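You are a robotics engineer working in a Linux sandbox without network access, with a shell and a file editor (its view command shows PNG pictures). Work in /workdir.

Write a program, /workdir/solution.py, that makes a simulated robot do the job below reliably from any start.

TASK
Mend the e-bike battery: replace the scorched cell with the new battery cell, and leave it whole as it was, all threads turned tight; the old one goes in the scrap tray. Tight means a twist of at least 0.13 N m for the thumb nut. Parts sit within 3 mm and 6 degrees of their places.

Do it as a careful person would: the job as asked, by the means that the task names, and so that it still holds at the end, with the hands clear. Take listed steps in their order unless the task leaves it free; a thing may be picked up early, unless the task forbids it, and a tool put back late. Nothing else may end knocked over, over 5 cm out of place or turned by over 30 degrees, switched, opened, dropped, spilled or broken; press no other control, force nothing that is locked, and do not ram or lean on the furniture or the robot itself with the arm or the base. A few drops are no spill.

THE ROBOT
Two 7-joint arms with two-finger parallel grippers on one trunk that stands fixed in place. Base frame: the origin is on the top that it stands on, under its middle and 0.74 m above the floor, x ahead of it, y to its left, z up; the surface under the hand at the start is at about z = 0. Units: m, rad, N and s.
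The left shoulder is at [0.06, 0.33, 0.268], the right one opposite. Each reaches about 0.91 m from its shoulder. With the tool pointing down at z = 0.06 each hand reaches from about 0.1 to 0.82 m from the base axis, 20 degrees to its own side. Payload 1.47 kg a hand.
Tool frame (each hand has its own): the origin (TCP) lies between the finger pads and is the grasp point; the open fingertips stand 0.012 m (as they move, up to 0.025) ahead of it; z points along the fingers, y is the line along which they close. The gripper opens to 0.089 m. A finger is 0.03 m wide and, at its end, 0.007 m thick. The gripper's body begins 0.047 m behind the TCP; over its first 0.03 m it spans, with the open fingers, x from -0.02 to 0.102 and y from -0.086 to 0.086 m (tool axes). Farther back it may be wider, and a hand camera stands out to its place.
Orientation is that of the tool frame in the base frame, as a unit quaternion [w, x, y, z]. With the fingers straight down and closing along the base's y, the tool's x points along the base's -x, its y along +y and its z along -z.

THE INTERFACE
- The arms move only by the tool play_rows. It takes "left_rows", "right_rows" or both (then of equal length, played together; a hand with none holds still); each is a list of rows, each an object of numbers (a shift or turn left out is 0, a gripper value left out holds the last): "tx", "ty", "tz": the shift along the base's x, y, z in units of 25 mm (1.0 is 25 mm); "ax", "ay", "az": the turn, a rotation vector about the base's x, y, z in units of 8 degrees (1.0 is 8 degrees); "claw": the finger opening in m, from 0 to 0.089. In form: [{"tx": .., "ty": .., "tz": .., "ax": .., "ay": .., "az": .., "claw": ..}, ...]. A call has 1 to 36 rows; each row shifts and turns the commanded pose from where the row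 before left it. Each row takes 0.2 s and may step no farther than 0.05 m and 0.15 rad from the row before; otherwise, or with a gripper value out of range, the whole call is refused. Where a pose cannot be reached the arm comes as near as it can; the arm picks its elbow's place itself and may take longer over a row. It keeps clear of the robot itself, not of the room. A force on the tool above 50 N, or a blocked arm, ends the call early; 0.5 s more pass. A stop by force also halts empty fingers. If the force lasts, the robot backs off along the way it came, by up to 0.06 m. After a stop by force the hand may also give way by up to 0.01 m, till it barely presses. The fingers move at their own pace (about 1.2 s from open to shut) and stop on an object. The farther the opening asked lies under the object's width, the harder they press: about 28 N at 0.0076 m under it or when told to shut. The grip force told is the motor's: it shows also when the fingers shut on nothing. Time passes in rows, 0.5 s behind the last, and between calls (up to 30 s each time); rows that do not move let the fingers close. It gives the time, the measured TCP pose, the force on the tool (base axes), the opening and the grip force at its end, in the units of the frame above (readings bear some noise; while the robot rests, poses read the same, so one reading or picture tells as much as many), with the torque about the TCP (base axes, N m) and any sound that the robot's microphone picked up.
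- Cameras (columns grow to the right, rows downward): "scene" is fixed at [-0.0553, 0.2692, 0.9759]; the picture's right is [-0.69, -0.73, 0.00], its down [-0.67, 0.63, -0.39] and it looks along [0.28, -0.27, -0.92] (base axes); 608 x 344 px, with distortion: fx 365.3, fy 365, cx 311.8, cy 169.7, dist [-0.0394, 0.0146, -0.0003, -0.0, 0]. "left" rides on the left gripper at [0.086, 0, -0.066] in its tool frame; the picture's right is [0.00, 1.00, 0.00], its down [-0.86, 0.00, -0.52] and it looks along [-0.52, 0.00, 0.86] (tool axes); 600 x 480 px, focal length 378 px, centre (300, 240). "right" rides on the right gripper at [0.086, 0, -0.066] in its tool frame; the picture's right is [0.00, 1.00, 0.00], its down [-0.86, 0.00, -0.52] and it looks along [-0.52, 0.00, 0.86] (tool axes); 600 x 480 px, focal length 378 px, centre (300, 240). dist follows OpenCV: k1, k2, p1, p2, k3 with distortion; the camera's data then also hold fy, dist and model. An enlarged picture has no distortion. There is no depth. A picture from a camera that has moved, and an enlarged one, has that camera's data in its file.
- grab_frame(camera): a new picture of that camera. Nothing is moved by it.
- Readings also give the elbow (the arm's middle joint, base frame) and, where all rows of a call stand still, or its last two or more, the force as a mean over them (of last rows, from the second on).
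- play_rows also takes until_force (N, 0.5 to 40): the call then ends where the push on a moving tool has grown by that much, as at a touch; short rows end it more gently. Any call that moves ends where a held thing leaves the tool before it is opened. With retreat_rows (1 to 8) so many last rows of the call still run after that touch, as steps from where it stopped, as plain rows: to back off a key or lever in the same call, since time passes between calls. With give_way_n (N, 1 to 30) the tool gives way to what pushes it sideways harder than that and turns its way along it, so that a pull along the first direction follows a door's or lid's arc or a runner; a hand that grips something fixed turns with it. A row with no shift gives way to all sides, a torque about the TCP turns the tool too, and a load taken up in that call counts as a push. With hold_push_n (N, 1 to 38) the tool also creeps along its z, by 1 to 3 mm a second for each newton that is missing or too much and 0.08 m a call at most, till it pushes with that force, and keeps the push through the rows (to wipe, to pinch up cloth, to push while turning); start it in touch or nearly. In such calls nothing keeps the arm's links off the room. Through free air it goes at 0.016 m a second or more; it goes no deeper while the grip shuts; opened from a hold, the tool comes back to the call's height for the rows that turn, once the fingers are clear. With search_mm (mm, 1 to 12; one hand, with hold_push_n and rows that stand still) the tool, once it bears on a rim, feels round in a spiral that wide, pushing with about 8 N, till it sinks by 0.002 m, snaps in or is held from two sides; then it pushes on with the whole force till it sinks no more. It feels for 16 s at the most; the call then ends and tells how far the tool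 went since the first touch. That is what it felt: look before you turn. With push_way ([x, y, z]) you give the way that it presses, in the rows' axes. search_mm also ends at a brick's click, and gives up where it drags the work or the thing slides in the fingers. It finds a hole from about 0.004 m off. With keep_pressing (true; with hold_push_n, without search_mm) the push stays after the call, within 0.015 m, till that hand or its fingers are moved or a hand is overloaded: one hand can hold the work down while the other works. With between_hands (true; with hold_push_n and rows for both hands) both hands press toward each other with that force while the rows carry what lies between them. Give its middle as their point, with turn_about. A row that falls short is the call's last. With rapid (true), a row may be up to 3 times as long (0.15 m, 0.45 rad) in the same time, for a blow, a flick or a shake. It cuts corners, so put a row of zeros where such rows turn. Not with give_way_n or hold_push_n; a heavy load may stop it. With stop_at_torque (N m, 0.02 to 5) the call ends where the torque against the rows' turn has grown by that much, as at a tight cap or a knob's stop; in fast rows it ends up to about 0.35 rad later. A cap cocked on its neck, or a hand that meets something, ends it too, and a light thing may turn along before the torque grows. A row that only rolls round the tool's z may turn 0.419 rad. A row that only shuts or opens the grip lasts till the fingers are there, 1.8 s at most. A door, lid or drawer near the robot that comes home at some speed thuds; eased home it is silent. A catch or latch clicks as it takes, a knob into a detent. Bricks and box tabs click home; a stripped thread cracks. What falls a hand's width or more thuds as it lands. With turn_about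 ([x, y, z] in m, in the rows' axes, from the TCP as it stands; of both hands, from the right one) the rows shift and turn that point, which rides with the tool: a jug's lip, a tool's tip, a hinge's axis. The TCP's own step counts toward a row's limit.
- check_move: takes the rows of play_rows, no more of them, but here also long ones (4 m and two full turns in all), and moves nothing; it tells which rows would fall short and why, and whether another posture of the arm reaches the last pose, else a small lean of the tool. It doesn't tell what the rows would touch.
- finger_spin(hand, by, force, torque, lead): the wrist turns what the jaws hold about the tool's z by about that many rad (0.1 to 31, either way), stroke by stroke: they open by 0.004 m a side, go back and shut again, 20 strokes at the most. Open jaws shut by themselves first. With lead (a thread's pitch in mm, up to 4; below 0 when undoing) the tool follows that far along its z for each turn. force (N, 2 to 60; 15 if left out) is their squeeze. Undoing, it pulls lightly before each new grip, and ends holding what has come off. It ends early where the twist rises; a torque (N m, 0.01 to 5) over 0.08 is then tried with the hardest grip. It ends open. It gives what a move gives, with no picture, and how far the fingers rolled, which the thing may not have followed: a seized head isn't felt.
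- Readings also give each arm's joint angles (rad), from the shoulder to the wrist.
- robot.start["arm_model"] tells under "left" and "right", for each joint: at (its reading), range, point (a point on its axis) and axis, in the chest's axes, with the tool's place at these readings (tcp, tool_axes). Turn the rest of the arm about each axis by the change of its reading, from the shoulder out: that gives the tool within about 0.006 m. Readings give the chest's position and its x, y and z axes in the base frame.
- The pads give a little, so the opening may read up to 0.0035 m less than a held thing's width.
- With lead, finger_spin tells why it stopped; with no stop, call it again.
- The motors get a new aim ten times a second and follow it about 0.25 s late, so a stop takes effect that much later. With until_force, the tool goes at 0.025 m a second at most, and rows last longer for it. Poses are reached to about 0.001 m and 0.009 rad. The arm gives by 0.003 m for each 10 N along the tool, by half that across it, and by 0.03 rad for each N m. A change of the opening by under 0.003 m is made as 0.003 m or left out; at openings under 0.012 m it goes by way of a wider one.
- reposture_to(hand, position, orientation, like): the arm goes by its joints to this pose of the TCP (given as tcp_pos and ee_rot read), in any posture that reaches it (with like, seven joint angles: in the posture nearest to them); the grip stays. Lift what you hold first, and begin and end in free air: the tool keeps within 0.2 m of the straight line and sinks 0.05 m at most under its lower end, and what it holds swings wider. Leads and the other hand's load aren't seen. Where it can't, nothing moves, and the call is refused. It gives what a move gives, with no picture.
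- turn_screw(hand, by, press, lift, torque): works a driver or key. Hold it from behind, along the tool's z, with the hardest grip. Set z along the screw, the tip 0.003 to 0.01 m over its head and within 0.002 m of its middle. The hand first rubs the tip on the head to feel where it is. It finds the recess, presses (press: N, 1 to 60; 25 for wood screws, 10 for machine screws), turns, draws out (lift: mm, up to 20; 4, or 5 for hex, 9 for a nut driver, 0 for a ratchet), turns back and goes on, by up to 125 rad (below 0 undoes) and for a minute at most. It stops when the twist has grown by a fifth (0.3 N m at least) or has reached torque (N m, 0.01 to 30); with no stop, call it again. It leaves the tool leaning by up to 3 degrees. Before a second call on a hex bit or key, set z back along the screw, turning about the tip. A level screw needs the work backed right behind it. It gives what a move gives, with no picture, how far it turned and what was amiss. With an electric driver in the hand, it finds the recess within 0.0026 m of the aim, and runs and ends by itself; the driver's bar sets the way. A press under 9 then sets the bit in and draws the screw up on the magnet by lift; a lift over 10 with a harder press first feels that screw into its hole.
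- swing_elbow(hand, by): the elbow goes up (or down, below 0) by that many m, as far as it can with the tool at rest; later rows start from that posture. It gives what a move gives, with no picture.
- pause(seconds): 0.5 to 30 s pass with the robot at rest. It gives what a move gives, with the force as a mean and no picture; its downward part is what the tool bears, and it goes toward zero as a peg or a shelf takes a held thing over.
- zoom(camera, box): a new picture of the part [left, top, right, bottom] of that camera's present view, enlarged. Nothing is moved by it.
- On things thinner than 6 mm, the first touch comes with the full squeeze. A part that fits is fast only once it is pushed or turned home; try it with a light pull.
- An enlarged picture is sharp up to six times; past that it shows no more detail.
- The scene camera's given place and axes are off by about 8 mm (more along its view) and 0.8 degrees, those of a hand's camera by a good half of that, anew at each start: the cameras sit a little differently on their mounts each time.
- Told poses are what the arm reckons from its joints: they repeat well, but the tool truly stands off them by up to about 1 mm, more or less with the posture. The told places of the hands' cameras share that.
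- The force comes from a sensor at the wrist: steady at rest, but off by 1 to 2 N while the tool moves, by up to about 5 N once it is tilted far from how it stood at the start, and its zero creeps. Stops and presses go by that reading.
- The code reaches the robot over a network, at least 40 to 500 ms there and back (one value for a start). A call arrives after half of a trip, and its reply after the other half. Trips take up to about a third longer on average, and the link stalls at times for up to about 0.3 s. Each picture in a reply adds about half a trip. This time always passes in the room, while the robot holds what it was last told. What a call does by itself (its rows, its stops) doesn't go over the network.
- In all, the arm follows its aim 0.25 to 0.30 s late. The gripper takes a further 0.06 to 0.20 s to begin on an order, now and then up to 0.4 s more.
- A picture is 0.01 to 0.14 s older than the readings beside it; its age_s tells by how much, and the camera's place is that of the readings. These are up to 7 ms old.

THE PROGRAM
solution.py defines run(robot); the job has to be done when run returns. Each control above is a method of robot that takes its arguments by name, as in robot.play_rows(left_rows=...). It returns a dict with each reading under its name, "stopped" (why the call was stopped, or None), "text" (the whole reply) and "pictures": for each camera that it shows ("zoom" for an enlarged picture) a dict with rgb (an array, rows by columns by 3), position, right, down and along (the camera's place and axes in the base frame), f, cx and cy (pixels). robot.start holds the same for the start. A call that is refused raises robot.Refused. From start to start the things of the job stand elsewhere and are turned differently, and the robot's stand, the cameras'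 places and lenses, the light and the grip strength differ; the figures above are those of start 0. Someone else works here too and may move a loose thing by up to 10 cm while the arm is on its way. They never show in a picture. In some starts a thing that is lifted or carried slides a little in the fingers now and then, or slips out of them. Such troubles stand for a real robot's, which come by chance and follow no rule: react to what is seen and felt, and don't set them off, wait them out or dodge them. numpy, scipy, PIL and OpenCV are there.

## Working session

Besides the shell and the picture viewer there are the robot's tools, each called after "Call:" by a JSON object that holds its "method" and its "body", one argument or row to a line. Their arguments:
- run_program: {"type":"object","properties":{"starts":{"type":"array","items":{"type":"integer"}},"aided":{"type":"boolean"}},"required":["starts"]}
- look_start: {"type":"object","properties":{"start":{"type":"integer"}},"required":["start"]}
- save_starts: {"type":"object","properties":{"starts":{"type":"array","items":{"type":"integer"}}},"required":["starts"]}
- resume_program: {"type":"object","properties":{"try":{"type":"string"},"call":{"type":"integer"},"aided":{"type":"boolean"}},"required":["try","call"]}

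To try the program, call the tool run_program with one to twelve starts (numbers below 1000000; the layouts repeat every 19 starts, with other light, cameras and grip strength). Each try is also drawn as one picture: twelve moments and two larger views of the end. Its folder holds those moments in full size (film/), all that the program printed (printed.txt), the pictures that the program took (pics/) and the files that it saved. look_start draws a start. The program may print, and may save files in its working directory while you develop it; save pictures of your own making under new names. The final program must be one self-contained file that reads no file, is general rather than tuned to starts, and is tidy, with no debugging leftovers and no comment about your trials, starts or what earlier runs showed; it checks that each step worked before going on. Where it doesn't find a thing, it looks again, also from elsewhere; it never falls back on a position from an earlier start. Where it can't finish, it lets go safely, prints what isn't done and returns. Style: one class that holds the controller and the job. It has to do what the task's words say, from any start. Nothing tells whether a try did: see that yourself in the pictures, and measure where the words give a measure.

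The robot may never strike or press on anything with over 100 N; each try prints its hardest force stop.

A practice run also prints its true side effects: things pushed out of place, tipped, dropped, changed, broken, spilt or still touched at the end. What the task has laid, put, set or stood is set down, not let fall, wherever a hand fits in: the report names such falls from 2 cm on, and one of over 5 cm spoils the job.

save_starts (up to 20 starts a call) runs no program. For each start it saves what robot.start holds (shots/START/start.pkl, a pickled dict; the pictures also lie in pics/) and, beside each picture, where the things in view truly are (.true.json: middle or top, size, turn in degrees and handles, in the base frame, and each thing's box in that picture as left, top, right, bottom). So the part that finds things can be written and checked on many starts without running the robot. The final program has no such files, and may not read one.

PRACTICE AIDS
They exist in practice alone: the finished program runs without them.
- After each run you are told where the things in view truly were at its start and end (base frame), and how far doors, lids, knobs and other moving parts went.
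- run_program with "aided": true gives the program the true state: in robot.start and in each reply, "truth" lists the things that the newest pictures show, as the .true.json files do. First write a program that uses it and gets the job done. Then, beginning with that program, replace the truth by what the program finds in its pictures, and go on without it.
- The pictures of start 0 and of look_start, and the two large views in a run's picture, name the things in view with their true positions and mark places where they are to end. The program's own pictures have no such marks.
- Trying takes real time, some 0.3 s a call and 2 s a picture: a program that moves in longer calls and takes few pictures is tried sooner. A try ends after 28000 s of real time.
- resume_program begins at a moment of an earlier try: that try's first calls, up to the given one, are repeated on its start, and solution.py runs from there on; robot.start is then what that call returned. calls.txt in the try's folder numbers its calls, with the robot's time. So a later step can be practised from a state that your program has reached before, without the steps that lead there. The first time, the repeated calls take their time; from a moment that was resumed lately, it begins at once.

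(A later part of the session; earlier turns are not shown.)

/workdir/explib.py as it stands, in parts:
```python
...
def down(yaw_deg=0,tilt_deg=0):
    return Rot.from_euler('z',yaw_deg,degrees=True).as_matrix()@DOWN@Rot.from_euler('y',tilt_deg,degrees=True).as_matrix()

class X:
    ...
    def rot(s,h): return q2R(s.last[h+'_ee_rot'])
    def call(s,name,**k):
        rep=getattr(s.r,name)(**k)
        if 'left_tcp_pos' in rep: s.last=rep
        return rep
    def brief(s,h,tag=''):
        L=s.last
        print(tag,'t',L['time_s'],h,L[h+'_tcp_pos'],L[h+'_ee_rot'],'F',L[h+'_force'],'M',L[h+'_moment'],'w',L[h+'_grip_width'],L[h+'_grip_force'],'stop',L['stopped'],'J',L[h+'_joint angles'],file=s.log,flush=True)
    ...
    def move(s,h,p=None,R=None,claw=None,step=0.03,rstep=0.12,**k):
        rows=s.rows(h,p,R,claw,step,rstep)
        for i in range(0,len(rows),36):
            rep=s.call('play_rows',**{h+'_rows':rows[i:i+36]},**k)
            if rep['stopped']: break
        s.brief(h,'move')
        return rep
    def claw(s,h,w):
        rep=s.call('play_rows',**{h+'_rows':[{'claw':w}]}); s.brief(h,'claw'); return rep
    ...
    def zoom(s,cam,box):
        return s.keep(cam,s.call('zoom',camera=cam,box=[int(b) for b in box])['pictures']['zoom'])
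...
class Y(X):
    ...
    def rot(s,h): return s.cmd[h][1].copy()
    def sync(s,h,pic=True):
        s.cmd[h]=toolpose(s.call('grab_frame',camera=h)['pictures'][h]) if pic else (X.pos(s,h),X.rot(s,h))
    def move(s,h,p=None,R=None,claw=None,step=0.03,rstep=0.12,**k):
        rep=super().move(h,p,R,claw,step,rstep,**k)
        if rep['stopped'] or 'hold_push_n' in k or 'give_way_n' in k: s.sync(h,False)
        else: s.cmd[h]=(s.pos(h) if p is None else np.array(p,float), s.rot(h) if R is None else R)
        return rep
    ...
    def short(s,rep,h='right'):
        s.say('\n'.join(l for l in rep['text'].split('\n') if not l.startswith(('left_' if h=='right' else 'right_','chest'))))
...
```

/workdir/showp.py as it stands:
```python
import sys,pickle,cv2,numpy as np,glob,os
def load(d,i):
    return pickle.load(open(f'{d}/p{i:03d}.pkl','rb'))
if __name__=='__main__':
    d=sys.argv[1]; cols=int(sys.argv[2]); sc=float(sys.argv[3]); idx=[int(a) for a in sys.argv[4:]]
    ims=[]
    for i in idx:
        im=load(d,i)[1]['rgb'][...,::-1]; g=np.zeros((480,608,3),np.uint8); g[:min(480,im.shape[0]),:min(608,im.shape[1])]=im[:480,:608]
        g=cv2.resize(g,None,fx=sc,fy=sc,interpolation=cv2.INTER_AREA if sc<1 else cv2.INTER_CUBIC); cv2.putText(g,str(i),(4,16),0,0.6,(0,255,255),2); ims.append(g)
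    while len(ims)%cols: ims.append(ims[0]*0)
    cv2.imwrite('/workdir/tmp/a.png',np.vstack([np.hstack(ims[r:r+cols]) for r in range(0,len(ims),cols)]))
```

```bash
cd /workdir; cat runs/012_start3/log.txt | sed 's/ J \[.*//; s/ read err.*//; s/\] \[[^]]*\] F/] F/' | cut -c1-260 | grep -v "^right_\|^time"
```

```text
stroke 0 want 0.1178 yaw -179.9 t 517.7 right [0.2745, 0.2668, 0.118] F [0.3, 1.1, 0.0] M [-0.08, -0.01, -0.02] w 0.0203 28.0 stop None
  back t 522.0 right [0.2748, 0.2668, 0.1173] F [0.3, 2.7, -0.1] M [-0.04, 0.03, 0.0] w 0.0203 27.7 stop None
stroke 1 want 0.1174 yaw -179.8 t 524.4 right [0.2754, 0.2668, 0.1168] F [0.1, 0.7, 0.4] M [-0.04, 0.04, -0.01] w 0.0203 28.1 stop None
move t 525.7 right [0.2754, 0.2668, 0.1169] F [0.6, 2.5, -3.5] M [-0.03, 0.0, -0.03] w 0.0203 27.9 stop None
move t 526.7 right [0.2754, 0.2668, 0.1168] F [-0.3, 0.1, 0.1] M [-0.11, 0.01, -0.03] w 0.0203 27.7 stop None
  back t 531.0 right [0.275, 0.2669, 0.1174] F [1.0, 3.0, 0.3] M [-0.02, 0.07, 0.01] w 0.0203 28.0 stop None
stroke 2 want 0.1170 yaw -179.8 t 533.4 right [0.2752, 0.2669, 0.117] F [-0.4, 0.6, 0.0] M [-0.03, 0.01, -0.03] w 0.0203 28.3 stop None
  back t 537.4 right [0.2751, 0.2669, 0.1171] F [1.0, 0.0, 0.6] M [-0.07, 0.01, 0.01] w 0.0203 28.0 stop None
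stroke 3 want 0.1166 yaw -179.9 t 539.8 right [0.2751, 0.267, 0.1168] F [-0.4, 0.2, 2.5] M [-0.1, 0.0, -0.03] w 0.0203 28.5 stop None
  back t 543.8 right [0.2748, 0.2668, 0.1162] F [0.0, 0.7, 0.1] M [-0.08, -0.01, -0.01] w 0.0203 27.1 stop None
stroke 4 want 0.1162 yaw -179.9 t 546.2 right [0.2754, 0.267, 0.1156] F [1.8, 1.8, 0.0] M [-0.09, 0.03, -0.02] w 0.0203 27.8 stop None
  back t 550.0 right [0.2752, 0.267, 0.1159] F [0.5, 2.9, 0.2] M [-0.03, 0.02, 0.02] w 0.0203 28.1 stop None
stroke 5 want 0.1158 yaw -179.7 t 552.6 right [0.2749, 0.267, 0.1155] F [-0.1, 1.5, -0.1] M [-0.08, -0.04, 0.02] w 0.0203 27.6 stop None
  back t 556.9 right [0.2747, 0.267, 0.1162] F [-1.4, 0.6, 2.3] M [-0.05, 0.0, 0.01] w 0.0203 28.1 stop None
stroke 6 want 0.1154 yaw 180.0 t 559.4 right [0.2757, 0.2669, 0.1159] F [-1.2, 0.5, 2.6] M [-0.09, -0.03, 0.0] w 0.0203 27.7 stop None
  back t 563.7 right [0.2747, 0.2669, 0.1138] F [-0.5, 2.9, 0.4] M [-0.05, -0.02, 0.0] w 0.0203 27.9 stop None
stroke 7 want 0.1150 yaw -179.8 t 566.2 right [0.2755, 0.2668, 0.1134] F [0.8, 1.1, 2.3] M [-0.13, 0.0, 0.01] w 0.0203 27.9 stop None
  back t 570.0 right [0.2748, 0.2667, 0.1151] F [-0.1, 0.4, 1.0] M [-0.04, 0.0, 0.01] w 0.0203 27.9 stop None
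stroke 8 want 0.1146 yaw -180.0 t 572.3 right [0.2753, 0.2668, 0.1148] F [-0.4, 0.3, 2.9] M [-0.12, 0.01, 0.0] w 0.0203 28.6 stop None
  back t 576.4 right [0.275, 0.267, 0.1135] F [-0.3, 1.7, 0.1] M [-0.11, 0.03, 0.01] w 0.0203 27.7 stop None
stroke 9 want 0.1142 yaw -180.0 t 578.7 right [0.2754, 0.2668, 0.1132] F [-0.2, 0.9, 0.0] M [-0.11, 0.04, -0.04] w 0.0203 28.0 stop None
  back t 583.3 right [0.2751, 0.2669, 0.1133] F [0.5, 2.8, 0.2] M [-0.03, 0.0, 0.0] w 0.0203 27.8 stop None
stroke 10 want 0.1138 yaw -179.9 t 585.7 right [0.2752, 0.2668, 0.113] F [0.4, 0.8, 0.2] M [-0.07, 0.07, -0.02] w 0.0203 27.4 stop None
  back t 589.8 right [0.2751, 0.2669, 0.1135] F [0.1, 1.6, -0.3] M [-0.08, -0.05, 0.02] w 0.0203 28.2 stop None
stroke 11 want 0.1134 yaw -179.8 t 592.5 right [0.2752, 0.2669, 0.113] F [0.0, 0.9, -0.2] M [-0.11, 0.01, 0.01] w 0.0203 28.0 stop None
  back t 596.6 right [0.2753, 0.2669, 0.1139] F [0.3, 0.2, -0.1] M [-0.09, 0.03, 0.01] w 0.0203 28.0 stop None
stroke 12 want 0.1130 yaw -16.8 t 597.8 right [0.2757, 0.2665, 0.1139] F [0.9, 0.6, -0.1] M [-0.07, -0.11, -0.07] w 0.0195 27.8 stop stopped in row 3 (right hand): the torque grew by the amount asked; the commanded pose is now the measured one
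right joints allow a turn about the tool's z of: [4.887, -1.92]
head pan, tilt: [0.037, 1.148]
stops so far: 1, the hardest at 50 N
stopped in row 3 (right hand): the torque grew by the amount asked; the commanded pose is now the measured one
 pic 0 cmd [276.32 266.71 113.68] err mm [0.04 0.08 0.01] mrad [-0.5 -0.   1.4]
claw t 600.2 right [0.2752, 0.2667, 0.1138] F [0.2, 0.4, -0.1] M [-0.06, 0.03, 0.0] w 0.0281 0.1 stop None
move t 601.2 right [0.2747, 0.2669, 0.1136] F [0.0, 0.5, -0.1] M [-0.09, 0.0, -0.01] w 0.0281 0.1 stop None
claw t 602.8 right [0.2747, 0.2669, 0.1146] F [0.2, 0.0, 0.3] M [-0.06, 0.02, 0.0] w 0.0203 28.1 stop None
zero t 604.5 right [0.2747, 0.2669, 0.1146] F [0.4, 0.2, 0.3] M [-0.07, 0.03, 0.01] w 0.0203 27.5 stop None
tight 0 yaw -2.9 None t 606.1 right [0.2747, 0.2669, 0.1146] F [0.4, 0.5, 0.1] M [-0.07, 0.03, 0.03] w 0.0203 28.5 stop None
tight 1 yaw -5.4 None t 607.6 right [0.2747, 0.2669, 0.1146] F [-0.1, 0.5, 0.1] M [-0.07, -0.01, 0.03] w 0.0203 27.9 stop None
tight 2 yaw -8.3 None t 609.2 right [0.2747, 0.2669, 0.1146] F [0.0, 0.4, 0.3] M [-0.03, 0.03, 0.04] w 0.0203 28.1 stop None
tight 3 yaw -11.1 None t 610.7 right [0.2747, 0.2669, 0.1146] F [0.3, 0.4, 0.1] M [-0.08, 0.03, 0.05] w 0.0203 27.7 stop None
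tight 4 yaw -14.1 None t 612.4 right [0.2747, 0.2669, 0.1146] F [0.2, 0.3, 0.1] M [-0.06, -0.01, 0.07] w 0.0203 27.6 stop None
tight 5 yaw -16.9 None t 613.9 right [0.2747, 0.267, 0.1146] F [0.0, 1.2, 0.1] M [0.0, -0.06, 0.07] w 0.0203 28.0 stop None
tight 6 yaw -20.0 None t 615.5 right [0.2747, 0.267, 0.1146] F [0.3, 1.6, 0.1] M [-0.14, 0.07, 0.04] w 0.0203 28.6 stop None
tight 7 yaw -22.5 None t 617.0 right [0.2747, 0.267, 0.1146] F [-0.1, 0.4, 0.3] M [-0.07, 0.01, 0.06] w 0.0203 27.7 stop None
tight 8 yaw -25.5 None t 618.6 right [0.2747, 0.267, 0.1146] F [0.2, 1.5, 0.0] M [-0.03, -0.02, 0.07] w 0.0203 27.4 stop None
tight 9 yaw -28.2 None t 620.2 right [0.2746, 0.2671, 0.1146] F [0.4, 2.1, 0.0] M [-0.12, 0.07, 0.01] w 0.0203 28.1 stop None
tight 10 yaw -31.2 None t 621.7 right [0.2746, 0.2672, 0.1146] F [0.4, 1.6, 0.0] M [-0.04, -0.01, 0.06] w 0.0199 28.1 stop None
tight 11 yaw -34.0 None t 623.3 right [0.2747, 0.2672, 0.1146] F [0.2, -0.3, 0.7] M [-0.1, 0.03, 0.04] w 0.0199 27.4 stop None
tight 12 yaw -36.8 None t 624.8 right [0.2748, 0.2671, 0.1145] F [0.6, 1.8, 0.0] M [-0.05, 0.04, 0.05] w 0.0195 28.3 stop None
tight 13 yaw -39.9 None t 626.4 right [0.2746, 0.2674, 0.1145] F [-0.5, 0.3, 0.4] M [-0.07, 0.04, 0.06] w 0.0195 28.1 stop None
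tight 14 yaw -42.3 None t 627.9 right [0.2746, 0.2674, 0.1145] F [0.6, 2.0, 0.0] M [-0.09, 0.04, 0.06] w 0.0199 28.1 stop None
tight 15 yaw -45.3 None t 629.5 right [0.2743, 0.2675, 0.1146] F [0.9, 1.7, 0.1] M [-0.06, 0.11, 0.08] w 0.0199 28.2 stop None
tight 16 yaw -48.3 None t 631.0 right [0.2745, 0.2675, 0.1146] F [-0.4, 0.1, -0.3] M [-0.03, -0.05, 0.19] w 0.0199 27.4 stop None
tight 17 yaw -50.9 None t 632.6 right [0.2744, 0.2676, 0.1146] F [0.7, 1.8, 0.0] M [-0.04, 0.01, 0.25] w 0.0199 28.4 stop None
tight 18 yaw -54.1 None t 634.2 right [0.2744, 0.2676, 0.1146] F [1.0, 4.6, 0.0] M [0.02, -0.01, 0.12] w 0.0203 27.5 stop None
tight 19 yaw -57.0 None t 635.7 right [0.2747, 0.2674, 0.1146] F [1.1, 3.8, 0.3] M [-0.09, 0.04, 0.11] w 0.0203 28.0 stop None
tight 20 yaw -59.6 None t 637.4 right [0.2748, 0.2673, 0.1146] F [0.8, 1.8, -0.3] M [-0.04, 0.05, 0.08] w 0.0203 28.6 stop None
tight 21 yaw -62.7 None t 639.0 right [0.2748, 0.2673, 0.1146] F [0.1, 0.5, -0.2] M [0.01, -0.08, 0.09] w 0.0203 27.6 stop None
tight 22 yaw -65.5 None t 640.5 right [0.2748, 0.2673, 0.1145] F [0.6, 1.2, -0.3] M [-0.16, 0.11, 0.02] w 0.0203 27.9 stop None
tight 23 yaw -68.4 None t 642.1 right [0.2748, 0.2673, 0.1145] F [0.3, 0.1, 0.1] M [-0.15, 0.07, 0.03] w 0.0199 28.0 stop None
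tight 24 yaw -71.3 None t 643.6 right [0.2747, 0.2674, 0.1145] F [0.5, 1.7, -0.3] M [-0.08, -0.01, 0.05] w 0.0199 27.6 stop None
tight 25 yaw -74.0 None t 645.2 right [0.2748, 0.2675, 0.1145] F [0.6, 1.7, -0.4] M [-0.03, -0.02, 0.09] w 0.0199 28.7 stop None
tight 26 yaw -76.8 None t 646.8 right [0.2748, 0.2674, 0.1145] F [0.5, 1.8, -0.2] M [-0.17, -0.04, 0.07] w 0.0195 27.9 stop None
tight 27 yaw -79.9 None t 648.4 right [0.2748, 0.2676, 0.1144] F [0.2, 1.0, -0.2] M [-0.12, -0.13, 0.15] w 0.0199 28.2 stop None
tight 28 yaw -82.6 None t 649.9 right [0.2748, 0.2676, 0.1144] F [3.0, 1.3, -0.3] M [-0.03, 0.13, 0.13] w 0.0199 28.5 stop None
tight 29 yaw -85.2 None t 651.5 right [0.2748, 0.2673, 0.1145] F [3.0, 1.1, -0.3] M [0.04, 0.09, 0.12] w 0.0199 27.6 stop None
 pic 2 cmd [275.47 267.43 114.23] err mm [ 0.05 -0.01  0.01] mrad [-0.2 -0.  -0.5]
claw t 654.0 right [0.2745, 0.2673, 0.1145] F [0.3, 0.6, -0.3] M [-0.11, 0.03, -0.01] w 0.0339 0.0 stop None
move t 655.3 right [0.2746, 0.2668, 0.1741] F [0.5, 0.1, -0.1] M [-0.03, 0.09, 0.0] w 0.0339 0.0 stop None
```

```bash
cd /workdir; grep -n "59[0-9]\.\|60[0-4]\." runs/012_start3/calls.txt; cat > solution.py <<'EOF'
import sys, os
sys.path.insert(0,'/workdir')
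from explib import *
def turn(a,dz=0,step=0.4):
    n=int(np.ceil(abs(a)/step)); return [{'az':float(np.degrees(a/n)/8),'tz':dz/n/0.025} for _ in range(n)]
def yaw(x):
    R=X.rot(x,'right'); return np.degrees(np.arctan2(-R[1,0],-R[0,0]))
def regrip(x,y):
    H='right'; x.sync(H)
    x.claw(H,0.028); x.move(H,[0.2755,0.267,0.1135],down(y),rstep=0.4); x.zoom(H,[225,240,375,360]); x.claw(H,0)
def run(robot):
    x=Y(robot); H='right'
    for tq in (0.1,0.15,0.2,0.25,0.3,0.4,0.6):
        regrip(x,0)
        rep=x.call('play_rows',right_rows=turn(-1.5,0,0.1),stop_at_torque=tq); x.brief(H,'TQ %.2f yaw %.1f'%(tq,yaw(x)))
    regrip(x,-90)
    rep=x.call('finger_spin',hand=H,by=2.0,lead=0.8,torque=0.2,force=30); x.short(rep)
    for tq in (0.3,0.25,0.2,0.15,0.1,0.06):
      pass
    for tq in (0.06,0.1,0.15,0.2,0.25,0.3):
        regrip(x,-90)
        rep=x.call('play_rows',right_rows=turn(1.0,0,0.1),stop_at_torque=tq); x.brief(H,'UNDO %.2f yaw %.1f'%(tq,yaw(x)))
    regrip(x,0)
EOF
```

```text
239:239 592.5 s play_rows
240:240 596.6 s play_rows
241:241 597.8 s play_rows
242:242 598.0 s grab_frame
243:243 598.4 s grab_frame
244:244 598.7 s zoom
245:245 600.2 s play_rows
246:246 601.2 s play_rows
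247:247 602.8 s play_rows
248:248 604.5 s pause
```

Call:
{"method": "resume_program", "body": {
  "try": "012_start3",
  "call": 240,
  "aided": true
}}

```text
start 3: the program ran to its end; ended at 711 s after 89 calls; force stops 0; side effects: pack nut0 is still touched; picture: runs/013_start3/film.png
truly, at the start (base frame, m): battery cell middle [0.136, 0.144, 0.035], turned -12.0 degrees; battery cover middle [0.275, 0.13, 0.06], turned -90.0 degrees; pack scrap top [0.337, -0.177, 0.004], turned -66.0 degrees; battery leaflet middle [0.462, 0.264, 0.133], turned -89.0 degrees; cell block middle [0.275, 0.46, 0.011], turned -90.0 degrees; scrap tray middle [0.337, -0.177, 0.013], turned -66.0 degrees
truly, at the end (base frame, m):
```

```bash
cd /workdir; cat runs/013_start3/log.txt | sed 's/ J \[.*//; s/ read err.*//; s/\] \[[^]]*\] F/] F/' | cut -c1-330 | grep -v "^right_\|^time\|^claw\|^move"
```

```text
TQ 0.10 yaw -9.8 t 602.6 right [0.2747, 0.2669, 0.1131] F [-0.8, -0.1, -0.1] M [0.05, 0.05, -0.07] w 0.0203 27.9 stop stopped in row 3 (right hand): the torque grew by the amount asked; the commanded pose is now the measured one
TQ 0.15 yaw -7.5 t 608.3 right [0.2753, 0.2669, 0.1138] F [-0.3, 0.9, -0.2] M [-0.12, 0.0, -0.11] w 0.0199 27.7 stop stopped in row 3 (right hand): the torque grew by the amount asked; the commanded pose is now the measured one
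TQ 0.20 yaw -8.9 t 614.6 right [0.275, 0.2668, 0.1128] F [-0.2, 1.1, 0.2] M [-0.09, -0.03, -0.11] w 0.0195 27.7 stop stopped in row 3 (right hand): the torque grew by the amount asked; the commanded pose is now the measured one
TQ 0.25 yaw -15.3 t 621.1 right [0.2753, 0.2666, 0.1138] F [0.6, 0.2, 0.1] M [-0.04, 0.03, -0.14] w 0.0195 27.4 stop stopped in row 4 (right hand): the torque grew by the amount asked; the commanded pose is now the measured one
TQ 0.30 yaw -19.7 t 627.9 right [0.2752, 0.2668, 0.1139] F [0.0, 0.1, 0.1] M [-0.02, -0.03, -0.02] w 0.0199 27.4 stop stopped in row 4 (right hand): the torque grew by the amount asked; the commanded pose is now the measured one
TQ 0.40 yaw -85.5 t 638.2 right [0.2751, 0.267, 0.1125] F [0.7, 1.7, 0.0] M [-0.04, 0.01, 0.0] w 0.0199 27.7 stop None
TQ 0.60 yaw -85.8 t 648.6 right [0.275, 0.2671, 0.1137] F [0.2, 0.2, -0.3] M [-0.11, -0.09, 0.23] w 0.0199 28.1 stop None
head pan, tilt: [0.037, 1.148]
stops so far: 1, the hardest at 50 N
fingers rolled: 0.017
strokes: 2
stopped: the twist at the wrist rose to the torque asked for
UNDO 0.06 yaw -89.0 t 670.6 right [0.2752, 0.2664, 0.1129] F [0.3, 1.0, -0.3] M [-0.11, -0.01, 0.14] w 0.0203 27.9 stop stopped in row 2 (right hand): the torque grew by the amount asked; the commanded pose is now the measured one
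UNDO 0.10 yaw -81.6 t 676.3 right [0.2751, 0.2661, 0.1129] F [-0.1, 0.0, -0.1] M [-0.09, -0.02, 0.19] w 0.0199 28.0 stop stopped in row 3 (right hand): the torque grew by the amount asked; the commanded pose is now the measured one
UNDO 0.15 yaw -78.9 t 682.8 right [0.2751, 0.267, 0.1129] F [-0.6, -0.4, -0.2] M [-0.1, -0.05, 0.14] w 0.0195 27.5 stop stopped in row 3 (right hand): the torque grew by the amount asked; the commanded pose is now the measured one
UNDO 0.20 yaw -77.7 t 688.8 right [0.275, 0.2671, 0.1139] F [-0.3, 0.0, -0.5] M [-0.07, 0.0, 0.16] w 0.0195 28.0 stop stopped in row 3 (right hand): the torque grew by the amount asked; the commanded pose is now the measured one
UNDO 0.25 yaw -73.2 t 695.9 right [0.2753, 0.2666, 0.1126] F [0.3, 1.3, -0.2] M [-0.09, -0.01, 0.11] w 0.0195 28.1 stop stopped in row 4 (right hand): the torque grew by the amount asked; the commanded pose is now the measured one
UNDO 0.30 yaw -33.1 t 705.3 right [0.2751, 0.2667, 0.1125] F [0.7, 1.8, -2.3] M [-0.12, 0.02, -0.01] w 0.0199 28.1 stop None
```

```bash
cd /workdir; cat > solution.py <<'EOF'
import sys, os
sys.path.insert(0,'/workdir')
from explib import *
def turn(a,dz=0,step=0.4):
    n=int(np.ceil(abs(a)/step)); return [{'az':float(np.degrees(a/n)/8),'tz':dz/n/0.025} for _ in range(n)]
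def yaw(x):
    R=X.rot(x,'right'); return np.degrees(np.arctan2(-R[1,0],-R[0,0]))
def regrip(x,y):
    H='right'; x.sync(H)
    x.claw(H,0.028); x.move(H,[0.2755,0.267,0.1135],down(y),rstep=0.4); x.claw(H,0)
def undo(x):
    H='right'
    for tq in (0.1,0.13,0.16,0.2,0.24,0.28):
        regrip(x,-90)
        rep=x.call('play_rows',right_rows=turn(0.7,0,0.02),stop_at_torque=tq); x.brief(H,'UNDO %.2f yaw %.1f'%(tq,yaw(x)))
        if not rep['stopped']: break
def run(robot):
    x=Y(robot); H='right'
    regrip(x,-90); x.brief(H,'before spin')
    rep=x.call('finger_spin',hand=H,by=3.0,lead=0.8,torque=0.22,force=30); x.short(rep); x.brief(H,'SPIN yaw %.1f'%yaw(x))
    undo(x)
    regrip(x,0)
    for k in range(3):
        rep=x.call('play_rows',right_rows=turn(-1.0,0,0.03),stop_at_torque=0.22); x.brief(H,'SLOW yaw %.1f'%(yaw(x)))
        if rep['stopped']: break
    undo(x)
    regrip(x,0)
    rep=x.call('play_rows',right_rows=turn(-2.0,0,0.1)); x.brief(H,'PLAIN yaw %.1f'%(yaw(x)))
    undo(x)
    regrip(x,0)
    rep=x.call('play_rows',right_rows=turn(-2.0,0,0.4),stop_at_torque=0.1); x.brief(H,'FAST yaw %.1f'%(yaw(x)))
    regrip(x,-90); x.brief(H,'before spin')
    rep=x.call('finger_spin',hand=H,by=3.0,lead=0.8,torque=0.22,force=30); x.short(rep); x.brief(H,'SPIN yaw %.1f'%yaw(x))
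    undo(x)
EOF
```

```text
(no output)
```

Call:
{"method": "resume_program", "body": {
  "try": "012_start3",
  "call": 240,
  "aided": true
}}

```text
start 3: the program ran to its end; ended at 803 s after 125 calls; force stops 0; side effects: pack nut0 is still touched; picture: runs/014_start3/film.png
truly, at the start (base frame, m): battery cell middle [0.136, 0.144, 0.035], turned -12.0 degrees; battery cover middle [0.275, 0.13, 0.06], turned -90.0 degrees; pack scrap top [0.337, -0.177, 0.004], turned -66.0 degrees; battery leaflet middle [0.462, 0.264, 0.133], turned -89.0 degrees; cell block middle [0.275, 0.46, 0.011], turned -90.0 degrees; scrap tray middle [0.337, -0.177, 0.013], turned -66.0 degrees
truly, at the end (base frame, m):
```

```bash
cd /workdir; cat runs/014_start3/log.txt | sed 's/ J \[.*//; s/ read err.*//; s/\] \[[^]]*\] F/] F/' | cut -c1-190 | grep -v "^right_\|^time\|^claw\|^move\|^head\|^stops"
```

```text
before spin t 601.5 right [0.2753, 0.2665, 0.1134] F [1.7, 0.8, 0.0] M [-0.03, 0.03, -0.02] w 0.0203 28.0 stop None
fingers rolled: 0.559
strokes: 2
stopped: the twist at the wrist rose to the torque asked for
SPIN yaw -104.0 t 615.4 right [0.275, 0.266, 0.1125] F [0.1, 0.5, 0.0] M [-0.07, 0.0, 0.0] w 0.0308 0.1 stop the twist at the wrist rose to the torque asked for
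UNDO 0.10 yaw -89.4 t 620.9 right [0.2753, 0.2672, 0.1135] F [0.4, 1.1, 0.0] M [-0.09, 0.0, 0.09] w 0.0203 28.2 stop stopped in row 2 (right hand): the torque grew by the amount asked; the c
UNDO 0.13 yaw -89.7 t 626.3 right [0.2751, 0.2663, 0.1136] F [0.7, 1.0, -0.2] M [-0.02, 0.04, 0.1] w 0.0199 28.1 stop stopped in row 2 (right hand): the torque grew by the amount asked; the 
UNDO 0.16 yaw -89.4 t 631.5 right [0.2751, 0.2663, 0.1134] F [0.1, 0.9, -0.1] M [-0.08, 0.0, 0.07] w 0.0199 27.9 stop stopped in row 3 (right hand): the torque grew by the amount asked; the 
UNDO 0.20 yaw -50.1 t 645.2 right [0.2753, 0.2664, 0.1134] F [0.2, 0.6, -0.1] M [-0.1, 0.07, -0.02] w 0.0199 27.5 stop None
SLOW yaw -43.7 t 657.7 right [0.2749, 0.2672, 0.114] F [0.4, 0.7, -0.1] M [-0.18, 0.11, -0.06] w 0.0199 28.0 stop stopped in row 27 (right hand): the torque grew by the amount asked; the com
UNDO 0.10 yaw -89.1 t 663.6 right [0.2751, 0.267, 0.1135] F [0.2, 1.2, -0.2] M [-0.12, 0.0, 0.1] w 0.0203 28.0 stop stopped in row 2 (right hand): the torque grew by the amount asked; the co
UNDO 0.13 yaw -90.3 t 668.5 right [0.2752, 0.267, 0.1135] F [0.3, 0.8, -0.1] M [-0.19, 0.08, 0.04] w 0.0199 28.0 stop stopped in row 2 (right hand): the torque grew by the amount asked; the 
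UNDO 0.16 yaw -89.4 t 674.0 right [0.2752, 0.267, 0.1134] F [0.2, 0.9, -0.4] M [-0.14, 0.01, 0.09] w 0.0199 28.5 stop stopped in row 3 (right hand): the torque grew by the amount asked; the 
UNDO 0.20 yaw -49.7 t 686.7 right [0.275, 0.2669, 0.1134] F [-0.2, 0.8, -0.2] M [-0.1, 0.02, -0.03] w 0.0199 27.6 stop None
PLAIN yaw -114.7 t 695.9 right [0.2752, 0.2672, 0.1123] F [0.8, 3.8, -0.2] M [-0.05, -0.05, 0.09] w 0.0199 28.6 stop None
UNDO 0.10 yaw -89.2 t 701.6 right [0.2752, 0.2667, 0.1152] F [-0.3, 0.2, -0.1] M [-0.11, -0.01, 0.16] w 0.0195 27.8 stop stopped in row 2 (right hand): the torque grew by the amount asked; t
UNDO 0.13 yaw -88.5 t 708.0 right [0.2754, 0.2667, 0.1131] F [-0.8, -0.4, 0.1] M [-0.1, -0.08, 0.1] w 0.0195 28.0 stop stopped in row 3 (right hand): the torque grew by the amount asked; the
UNDO 0.16 yaw -88.7 t 714.3 right [0.2754, 0.2667, 0.1129] F [-0.1, 0.2, -0.2] M [-0.07, -0.01, 0.19] w 0.0195 27.9 stop stopped in row 3 (right hand): the torque grew by the amount asked; t
UNDO 0.20 yaw -86.6 t 720.6 right [0.2754, 0.2667, 0.1135] F [-0.1, 0.3, -0.4] M [-0.11, 0.02, 0.08] w 0.0195 28.4 stop stopped in row 4 (right hand): the torque grew by the amount asked; th
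UNDO 0.24 yaw -84.3 t 727.9 right [0.2754, 0.2667, 0.113] F [-0.3, -0.3, 0.2] M [-0.11, -0.04, 0.05] w 0.0199 28.3 stop stopped in row 6 (right hand): the torque grew by the amount asked; th
UNDO 0.28 yaw -81.1 t 736.5 right [0.2751, 0.2669, 0.1126] F [-0.5, -0.8, -0.3] M [-0.19, 0.03, 0.02] w 0.0199 28.2 stop stopped in row 9 (right hand): the torque grew by the amount asked; t
FAST yaw -2.5 t 742.2 right [0.2762, 0.2668, 0.1124] F [1.8, 1.4, -0.2] M [-0.02, -0.03, -0.04] w 0.0199 27.4 stop stopped in row 2 (right hand): the torque grew by the amount asked; the com
before spin t 747.1 right [0.2751, 0.2672, 0.1145] F [2.7, 1.5, -0.2] M [-0.06, -0.01, -0.05] w 0.0199 27.9 stop None
fingers rolled: 0.035
strokes: 2
stopped: the twist at the wrist rose to the torque asked for
SPIN yaw -93.5 t 758.9 right [0.2752, 0.2674, 0.1143] F [0.2, 0.6, -0.3] M [-0.09, 0.02, 0.0] w 0.03 0.0 stop the twist at the wrist rose to the torque asked for
UNDO 0.10 yaw -87.2 t 764.7 right [0.2752, 0.2675, 0.1133] F [0.1, 0.6, 0.0] M [-0.07, -0.01, 0.19] w 0.0195 27.8 stop stopped in row 4 (right hand): the torque grew by the amount asked; the
UNDO 0.13 yaw -85.4 t 771.4 right [0.2751, 0.2671, 0.1141] F [0.1, 0.4, 0.5] M [-0.09, -0.01, 0.17] w 0.0195 28.3 stop stopped in row 6 (right hand): the torque grew by the amount asked; the
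UNDO 0.16 yaw -85.9 t 778.1 right [0.2751, 0.2671, 0.1139] F [0.0, 0.7, -0.2] M [-0.05, 0.09, -0.04] w 0.0195 27.9 stop stopped in row 5 (right hand): the torque grew by the amount asked; th
UNDO 0.20 yaw -83.9 t 785.5 right [0.2752, 0.2669, 0.1132] F [0.3, 1.5, -0.2] M [-0.15, -0.03, 0.1] w 0.0195 28.3 stop stopped in row 6 (right hand): the torque grew by the amount asked; the
UNDO 0.24 yaw -81.6 t 794.2 right [0.2751, 0.267, 0.1128] F [-0.6, 0.6, -0.2] M [0.05, -0.08, 0.02] w 0.0195 27.3 stop stopped in row 9 (right hand): the torque grew by the amount asked; the
UNDO 0.28 yaw -77.9 t 803.1 right [0.2751, 0.2669, 0.1139] F [-0.1, -0.1, 0.4] M [-0.15, 0.01, 0.06] w 0.0199 27.9 stop stopped in row 12 (right hand): the torque grew by the amount asked; t
```

```bash
cd /workdir; cat > t5.py <<'EOF'
import json,pickle,glob,numpy as np
for s in range(19):
    T={}
    for f in glob.glob(f'shots/{s}/pics/*.true.json'):
        for t in json.load(open(f))['things']: T[t['name']]=t
    st=pickle.load(open(f'shots/{s}/start.pkl','rb'))
    g=lambda n:(T[n]['centre'][:2],T[n]['yaw']) if n in T else None
    print(s,'c',g('battery cover')[0] if g('battery cover') else None,'cell',g('battery cell')[0] if g('battery cell') else None,'tray',g('scrap tray'),'leaf',g('battery leaflet'),'L',st['left_tcp_pos'],'R',st['right_tcp_pos'],st['chest position'])
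st=pickle.load(open('shots/3/start.pkl','rb'))
print([k for k in st]); print(st['arm_model']); print(st['text'])
EOF
python3 t5.py
```

```text
0 c [0.225, 0.08] cell [0.003, 0.233] tray ([0.175, -0.213], -69.0) leaf ([0.472, 0.137], -101.0) L [0.3824, 0.2605, 0.315] R [0.3818, -0.0871, 0.3774] [0.0, -0.0001, 0.2679]
1 c [0.275, 0.03] cell [0.413, 0.312] tray ([0.148, -0.179], -97.0) leaf ([0.585, 0.021], -100.0) L [0.3737, 0.1169, 0.3867] R [0.3433, -0.1881, 0.3763] [-0.0001, 0.0001, 0.268]
2 c [0.275, 0.03] cell [0.12, -0.036] tray ([0.164, -0.206], -72.0) leaf ([0.512, -0.03], -79.0) L [0.3698, 0.1287, 0.3242] R [0.3589, -0.1569, 0.3727] [-0.0002, 0.0001, 0.2682]
3 c [0.275, 0.13] cell [0.136, 0.144] tray ([0.337, -0.177], -66.0) leaf ([0.462, 0.264], -89.0) L [0.4506, 0.3653, 0.3102] R [0.4607, -0.0487, 0.353] [-0.0001, 0.0002, 0.2679]
4 c [0.225, 0.18] cell [0.4, 0.373] tray ([0.341, -0.077], -94.0) leaf ([0.507, 0.091], -92.0) L [0.3616, 0.554, 0.3767] R [0.3899, 0.0367, 0.3112] [0.0001, -0.0001, 0.268]
5 c [0.275, 0.18] cell [0.366, 0.053] tray ([0.294, -0.145], -90.0) leaf ([0.556, 0.299], -71.0) L [0.3795, 0.3585, 0.3772] R [0.4626, 0.0157, 0.3672] [0.0001, 0.0, 0.2681]
6 c [0.225, 0.18] cell [0.073, 0.436] tray ([0.165, -0.137], -108.0) leaf ([0.509, 0.139], -107.0) L [0.3927, 0.5068, 0.2811] R [0.4622, 0.0253, 0.2909] [-0.0001, -0.0001, 0.2681]
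7 c [0.175, 0.13] cell [0.066, 0.16] tray None leaf ([0.405, 0.244], -73.0) L [0.3426, 0.312, 0.3552] R [0.4619, -0.0234, 0.298] [0.0002, -0.0001, 0.2681]
8 c [0.275, 0.08] cell [0.442, 0.303] tray ([0.257, -0.247], -81.0) leaf ([0.483, 0.001], -92.0) L [0.36, 0.1546, 0.3837] R [0.3804, -0.0935, 0.3678] [-0.0002, 0.0001, 0.2681]
9 c [0.275, 0.13] cell [0.149, 0.305] tray None leaf ([0.485, 0.001], -70.0) L [0.3551, 0.297, 0.3873] R [0.3263, -0.3295, 0.3567] [0.0001, 0.0001, 0.2678]
10 c [0.275, 0.03] cell [0.211, 0.025] tray ([0.146, -0.098], 10.0) leaf ([0.495, -0.024], -91.0) L [0.3474, 0.1802, 0.3586] R [0.3645, -0.142, 0.3634] [-0.0001, 0.0, 0.2681]
11 c [0.175, 0.13] cell [0.032, 0.243] tray None leaf ([0.441, 0.09], -84.0) L [0.4026, 0.4984, 0.3038] R [0.3916, 0.0123, 0.374] [0.0, -0.0, 0.268]
12 c [0.225, 0.13] cell [0.026, 0.244] tray None leaf ([0.508, 0.011], -101.0) L [0.4409, 0.4647, 0.2876] R [0.4623, -0.0206, 0.308] [0.0, 0.0001, 0.268]
13 c [0.225, 0.18] cell None tray ([0.209, -0.077], -110.0) leaf ([0.484, 0.25], -82.0) L [0.3795, 0.4205, 0.3478] R [0.3888, 0.0454, 0.2998] [0.0, -0.0002, 0.268]
14 c [0.275, 0.03] cell [0.154, 0.226] tray ([0.376, 0.003], 89.0) leaf ([0.581, -0.081], -100.0) L [0.3414, 0.1918, 0.3517] R [0.3586, -0.1567, 0.319] [0.0001, 0.0001, 0.268]
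15 c [0.225, 0.08] cell [0.33, 0.149] tray None leaf ([0.495, 0.021], -78.0) L [0.347, 0.1813, 0.3483] R [0.4567, -0.0757, 0.3879] [0.0, -0.0, 0.2678]
16 c [0.275, 0.03] cell [0.178, 0.048] tray ([0.157, -0.16], -65.0) leaf ([0.52, 0.039], -75.0) L [0.445, 0.1262, 0.2815] R [0.3648, -0.1423, 0.3277] [0.0, 0.0, 0.2679]
17 c [0.275, 0.03] cell [0.188, 0.028] tray ([0.159, -0.239], -96.0) leaf ([0.583, -0.027], -100.0) L [0.3807, 0.0915, 0.3835] R [0.361, -0.1515, 0.313] [0.0001, -0.0001, 0.2679]
18 c [0.175, 0.03] cell [0.232, 0.197] tray ([0.299, -0.229], -51.0) leaf ([0.505, 0.107], -93.0) L [0.3813, 0.0867, 0.3827] R [0.3908, -0.2478, 0.2939] [0.0001, 0.0, 0.2681]
['stopped', 'text', 'time_s', 'left_tcp_pos', 'left_ee_rot', 'left_force', 'left_moment', 'left_grip_width', 'left_grip_force', 'left_joint angles', 'left_elbow', 'right_tcp_pos', 'right_ee_rot', 'right_force', 'right_moment', 'right_grip_width', 'right_grip_force', 'right_joint angles', 'right_elbow', 'chest position', 'chest axes', 'head pan, tilt', 'pictures', 'arm_model']
{'left': {'at': [-0.91508, -0.39828, 0.68714, 2.09841, 0.25412, 1.36485, 2.82167], 'range': [[-3.05433, 3.05433], [-2.02458, 2.05949], [-3.05433, 3.05433], [-0.05236, 3.15905], [-3.05433, 3.05433], [-1.65806, 3.10669], [-3.05433, 3.05433]], 'point': [[0.06, 0.33, 0.0], [0.06, 0.33, 0.0], [-0.0093, 0.2399, 0.2701], [0.0399, 0.2493, 0.2858], [0.3788, 0.3414, 0.289], [0.3788, 0.3414, 0.289], [0.4509, 0.3653, 0.192]], 'axis': [[0.0, 0.0, -1.0], [-0.7926, 0.6097, 0.0], [0.2364, 0.3074, -0.9218], [-0.2563, 0.9348, 0.246], [-0.9288, -0.3087, 0.2051], [-0.3154, 0.949, -0.0001], [0.0005, 0.0003, 1.0]], 'slides': [False, False, False, False, False, False, False], 'tcp': [0.4508, 0.3653, 0.0422], 'tool_axes': [[-1.0, -0.0009, 0.0005], [-0.0009, 1.0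, -0.0003], [-0.0005, -0.0003, -1.0]]}, 'right': {'at': [0.48381, 0.04154, 0.1323, 1.63433, -0.00576, 1.46608, -2.52479], 'range': [[-3.05433, 3.05433], [-2.02458, 2.05949], [-3.05433, 3.05433], [-0.05236, 3.15905], [-3.05433, 3.05433], [-1.65806, 3.10669], [-3.05433, 3.05433]], 'point': [[0.06, -0.33, 0.0], [0.06, -0.33, 0.0], [0.0708, -0.3243, 0.2928], [0.1136, -0.294, 0.2906], [0.3984, -0.0927, 0.3319], [0.3984, -0.0927, 0.3319], [0.4604, -0.0488, 0.2349]], 'axis': [[0.0, 0.0, 1.0], [-0.4651, 0.8852, 0.0], [0.0368, 0.0193, 0.9991], [-0.5777, 0.8162, 0.0055], [0.8114, 0.575, -0.1046], [-0.5782, 0.8159, -0.0002], [0.0001, -0.0002, -1.0]], 'slides': [False, False, False, False, False, False, False], 'tcp': [0.4604, -0.0488, 0.0851], 'tool_axes': [[-1.0, 0.0003, -0.0001], [0.0003, 1.0, -0.0002], [0.0001, -0.0002, -1.0]]}}
time_s: 0.0
left_tcp_pos: [0.4506, 0.3653, 0.3102]
left_ee_rot: [0.0, -0.001, 1.0, 0.0]
left_force: [0.0, 0.0, 0.0]
left_moment: [0.0, 0.0, 0.0]
left_grip_width: 0.0889
left_grip_force: 0.0
left_joint angles: [-0.915, -0.398, 0.688, 2.098, 0.255, 1.365, 2.822]
left_elbow: [0.0401, 0.2488, 0.554]
right_tcp_pos: [0.4607, -0.0487, 0.353]
right_ee_rot: [0.0, 0.0, 1.0, 0.0]
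right_force: [0.0, 0.0, 0.0]
right_moment: [0.0, 0.0, 0.0]
right_grip_width: 0.0889
right_grip_force: 0.2
right_joint angles: [0.483, 0.042, 0.133, 1.634, -0.005, 1.466, -2.525]
right_elbow: [0.114, -0.294, 0.5591]
chest position: [-0.0001, 0.0002, 0.2679]
chest axes: [[1.0, 0.0004, 0.0], [-0.0004, 1.0, 0.0], [0.0, 0.0, 1.0]]
head pan, tilt: [0.037, 1.148]
```

```bash
cd /workdir; df -h . | tail -1; du -sh runs; ls runs/011_start3/pics | head -8; cat runs/011_start3/pics/$(ls runs/011_start3/pics | grep -v true | grep json | sed -n 5p); grep -h -A12 "check" runs/00[2-5]*/log.txt | head -30 | cut -c1-400; python3 showp.py runs/006_start3 3 0.85 1 3 5 7 9 11
```

```text
/dev/vda        252G  1.8G   80G   3% /
316M	runs
178_scene.json
178_scene.png
179_right.json
179_right.png
181_right.json
181_right.png
184_right.json
184_right.png
{"position": [0.3367, -0.091, 0.1868], "right": [1.0, 0.0, 0.0003], "down": [-0.0002, -0.8573, 0.5149], "along": [0.0002, -0.5149, -0.8573], "f": 378.0, "cx": 300.0, "cy": 240.0, "age_s": 0.019}grep: runs/00[2-5]*/log.txt: No such file or directory
```

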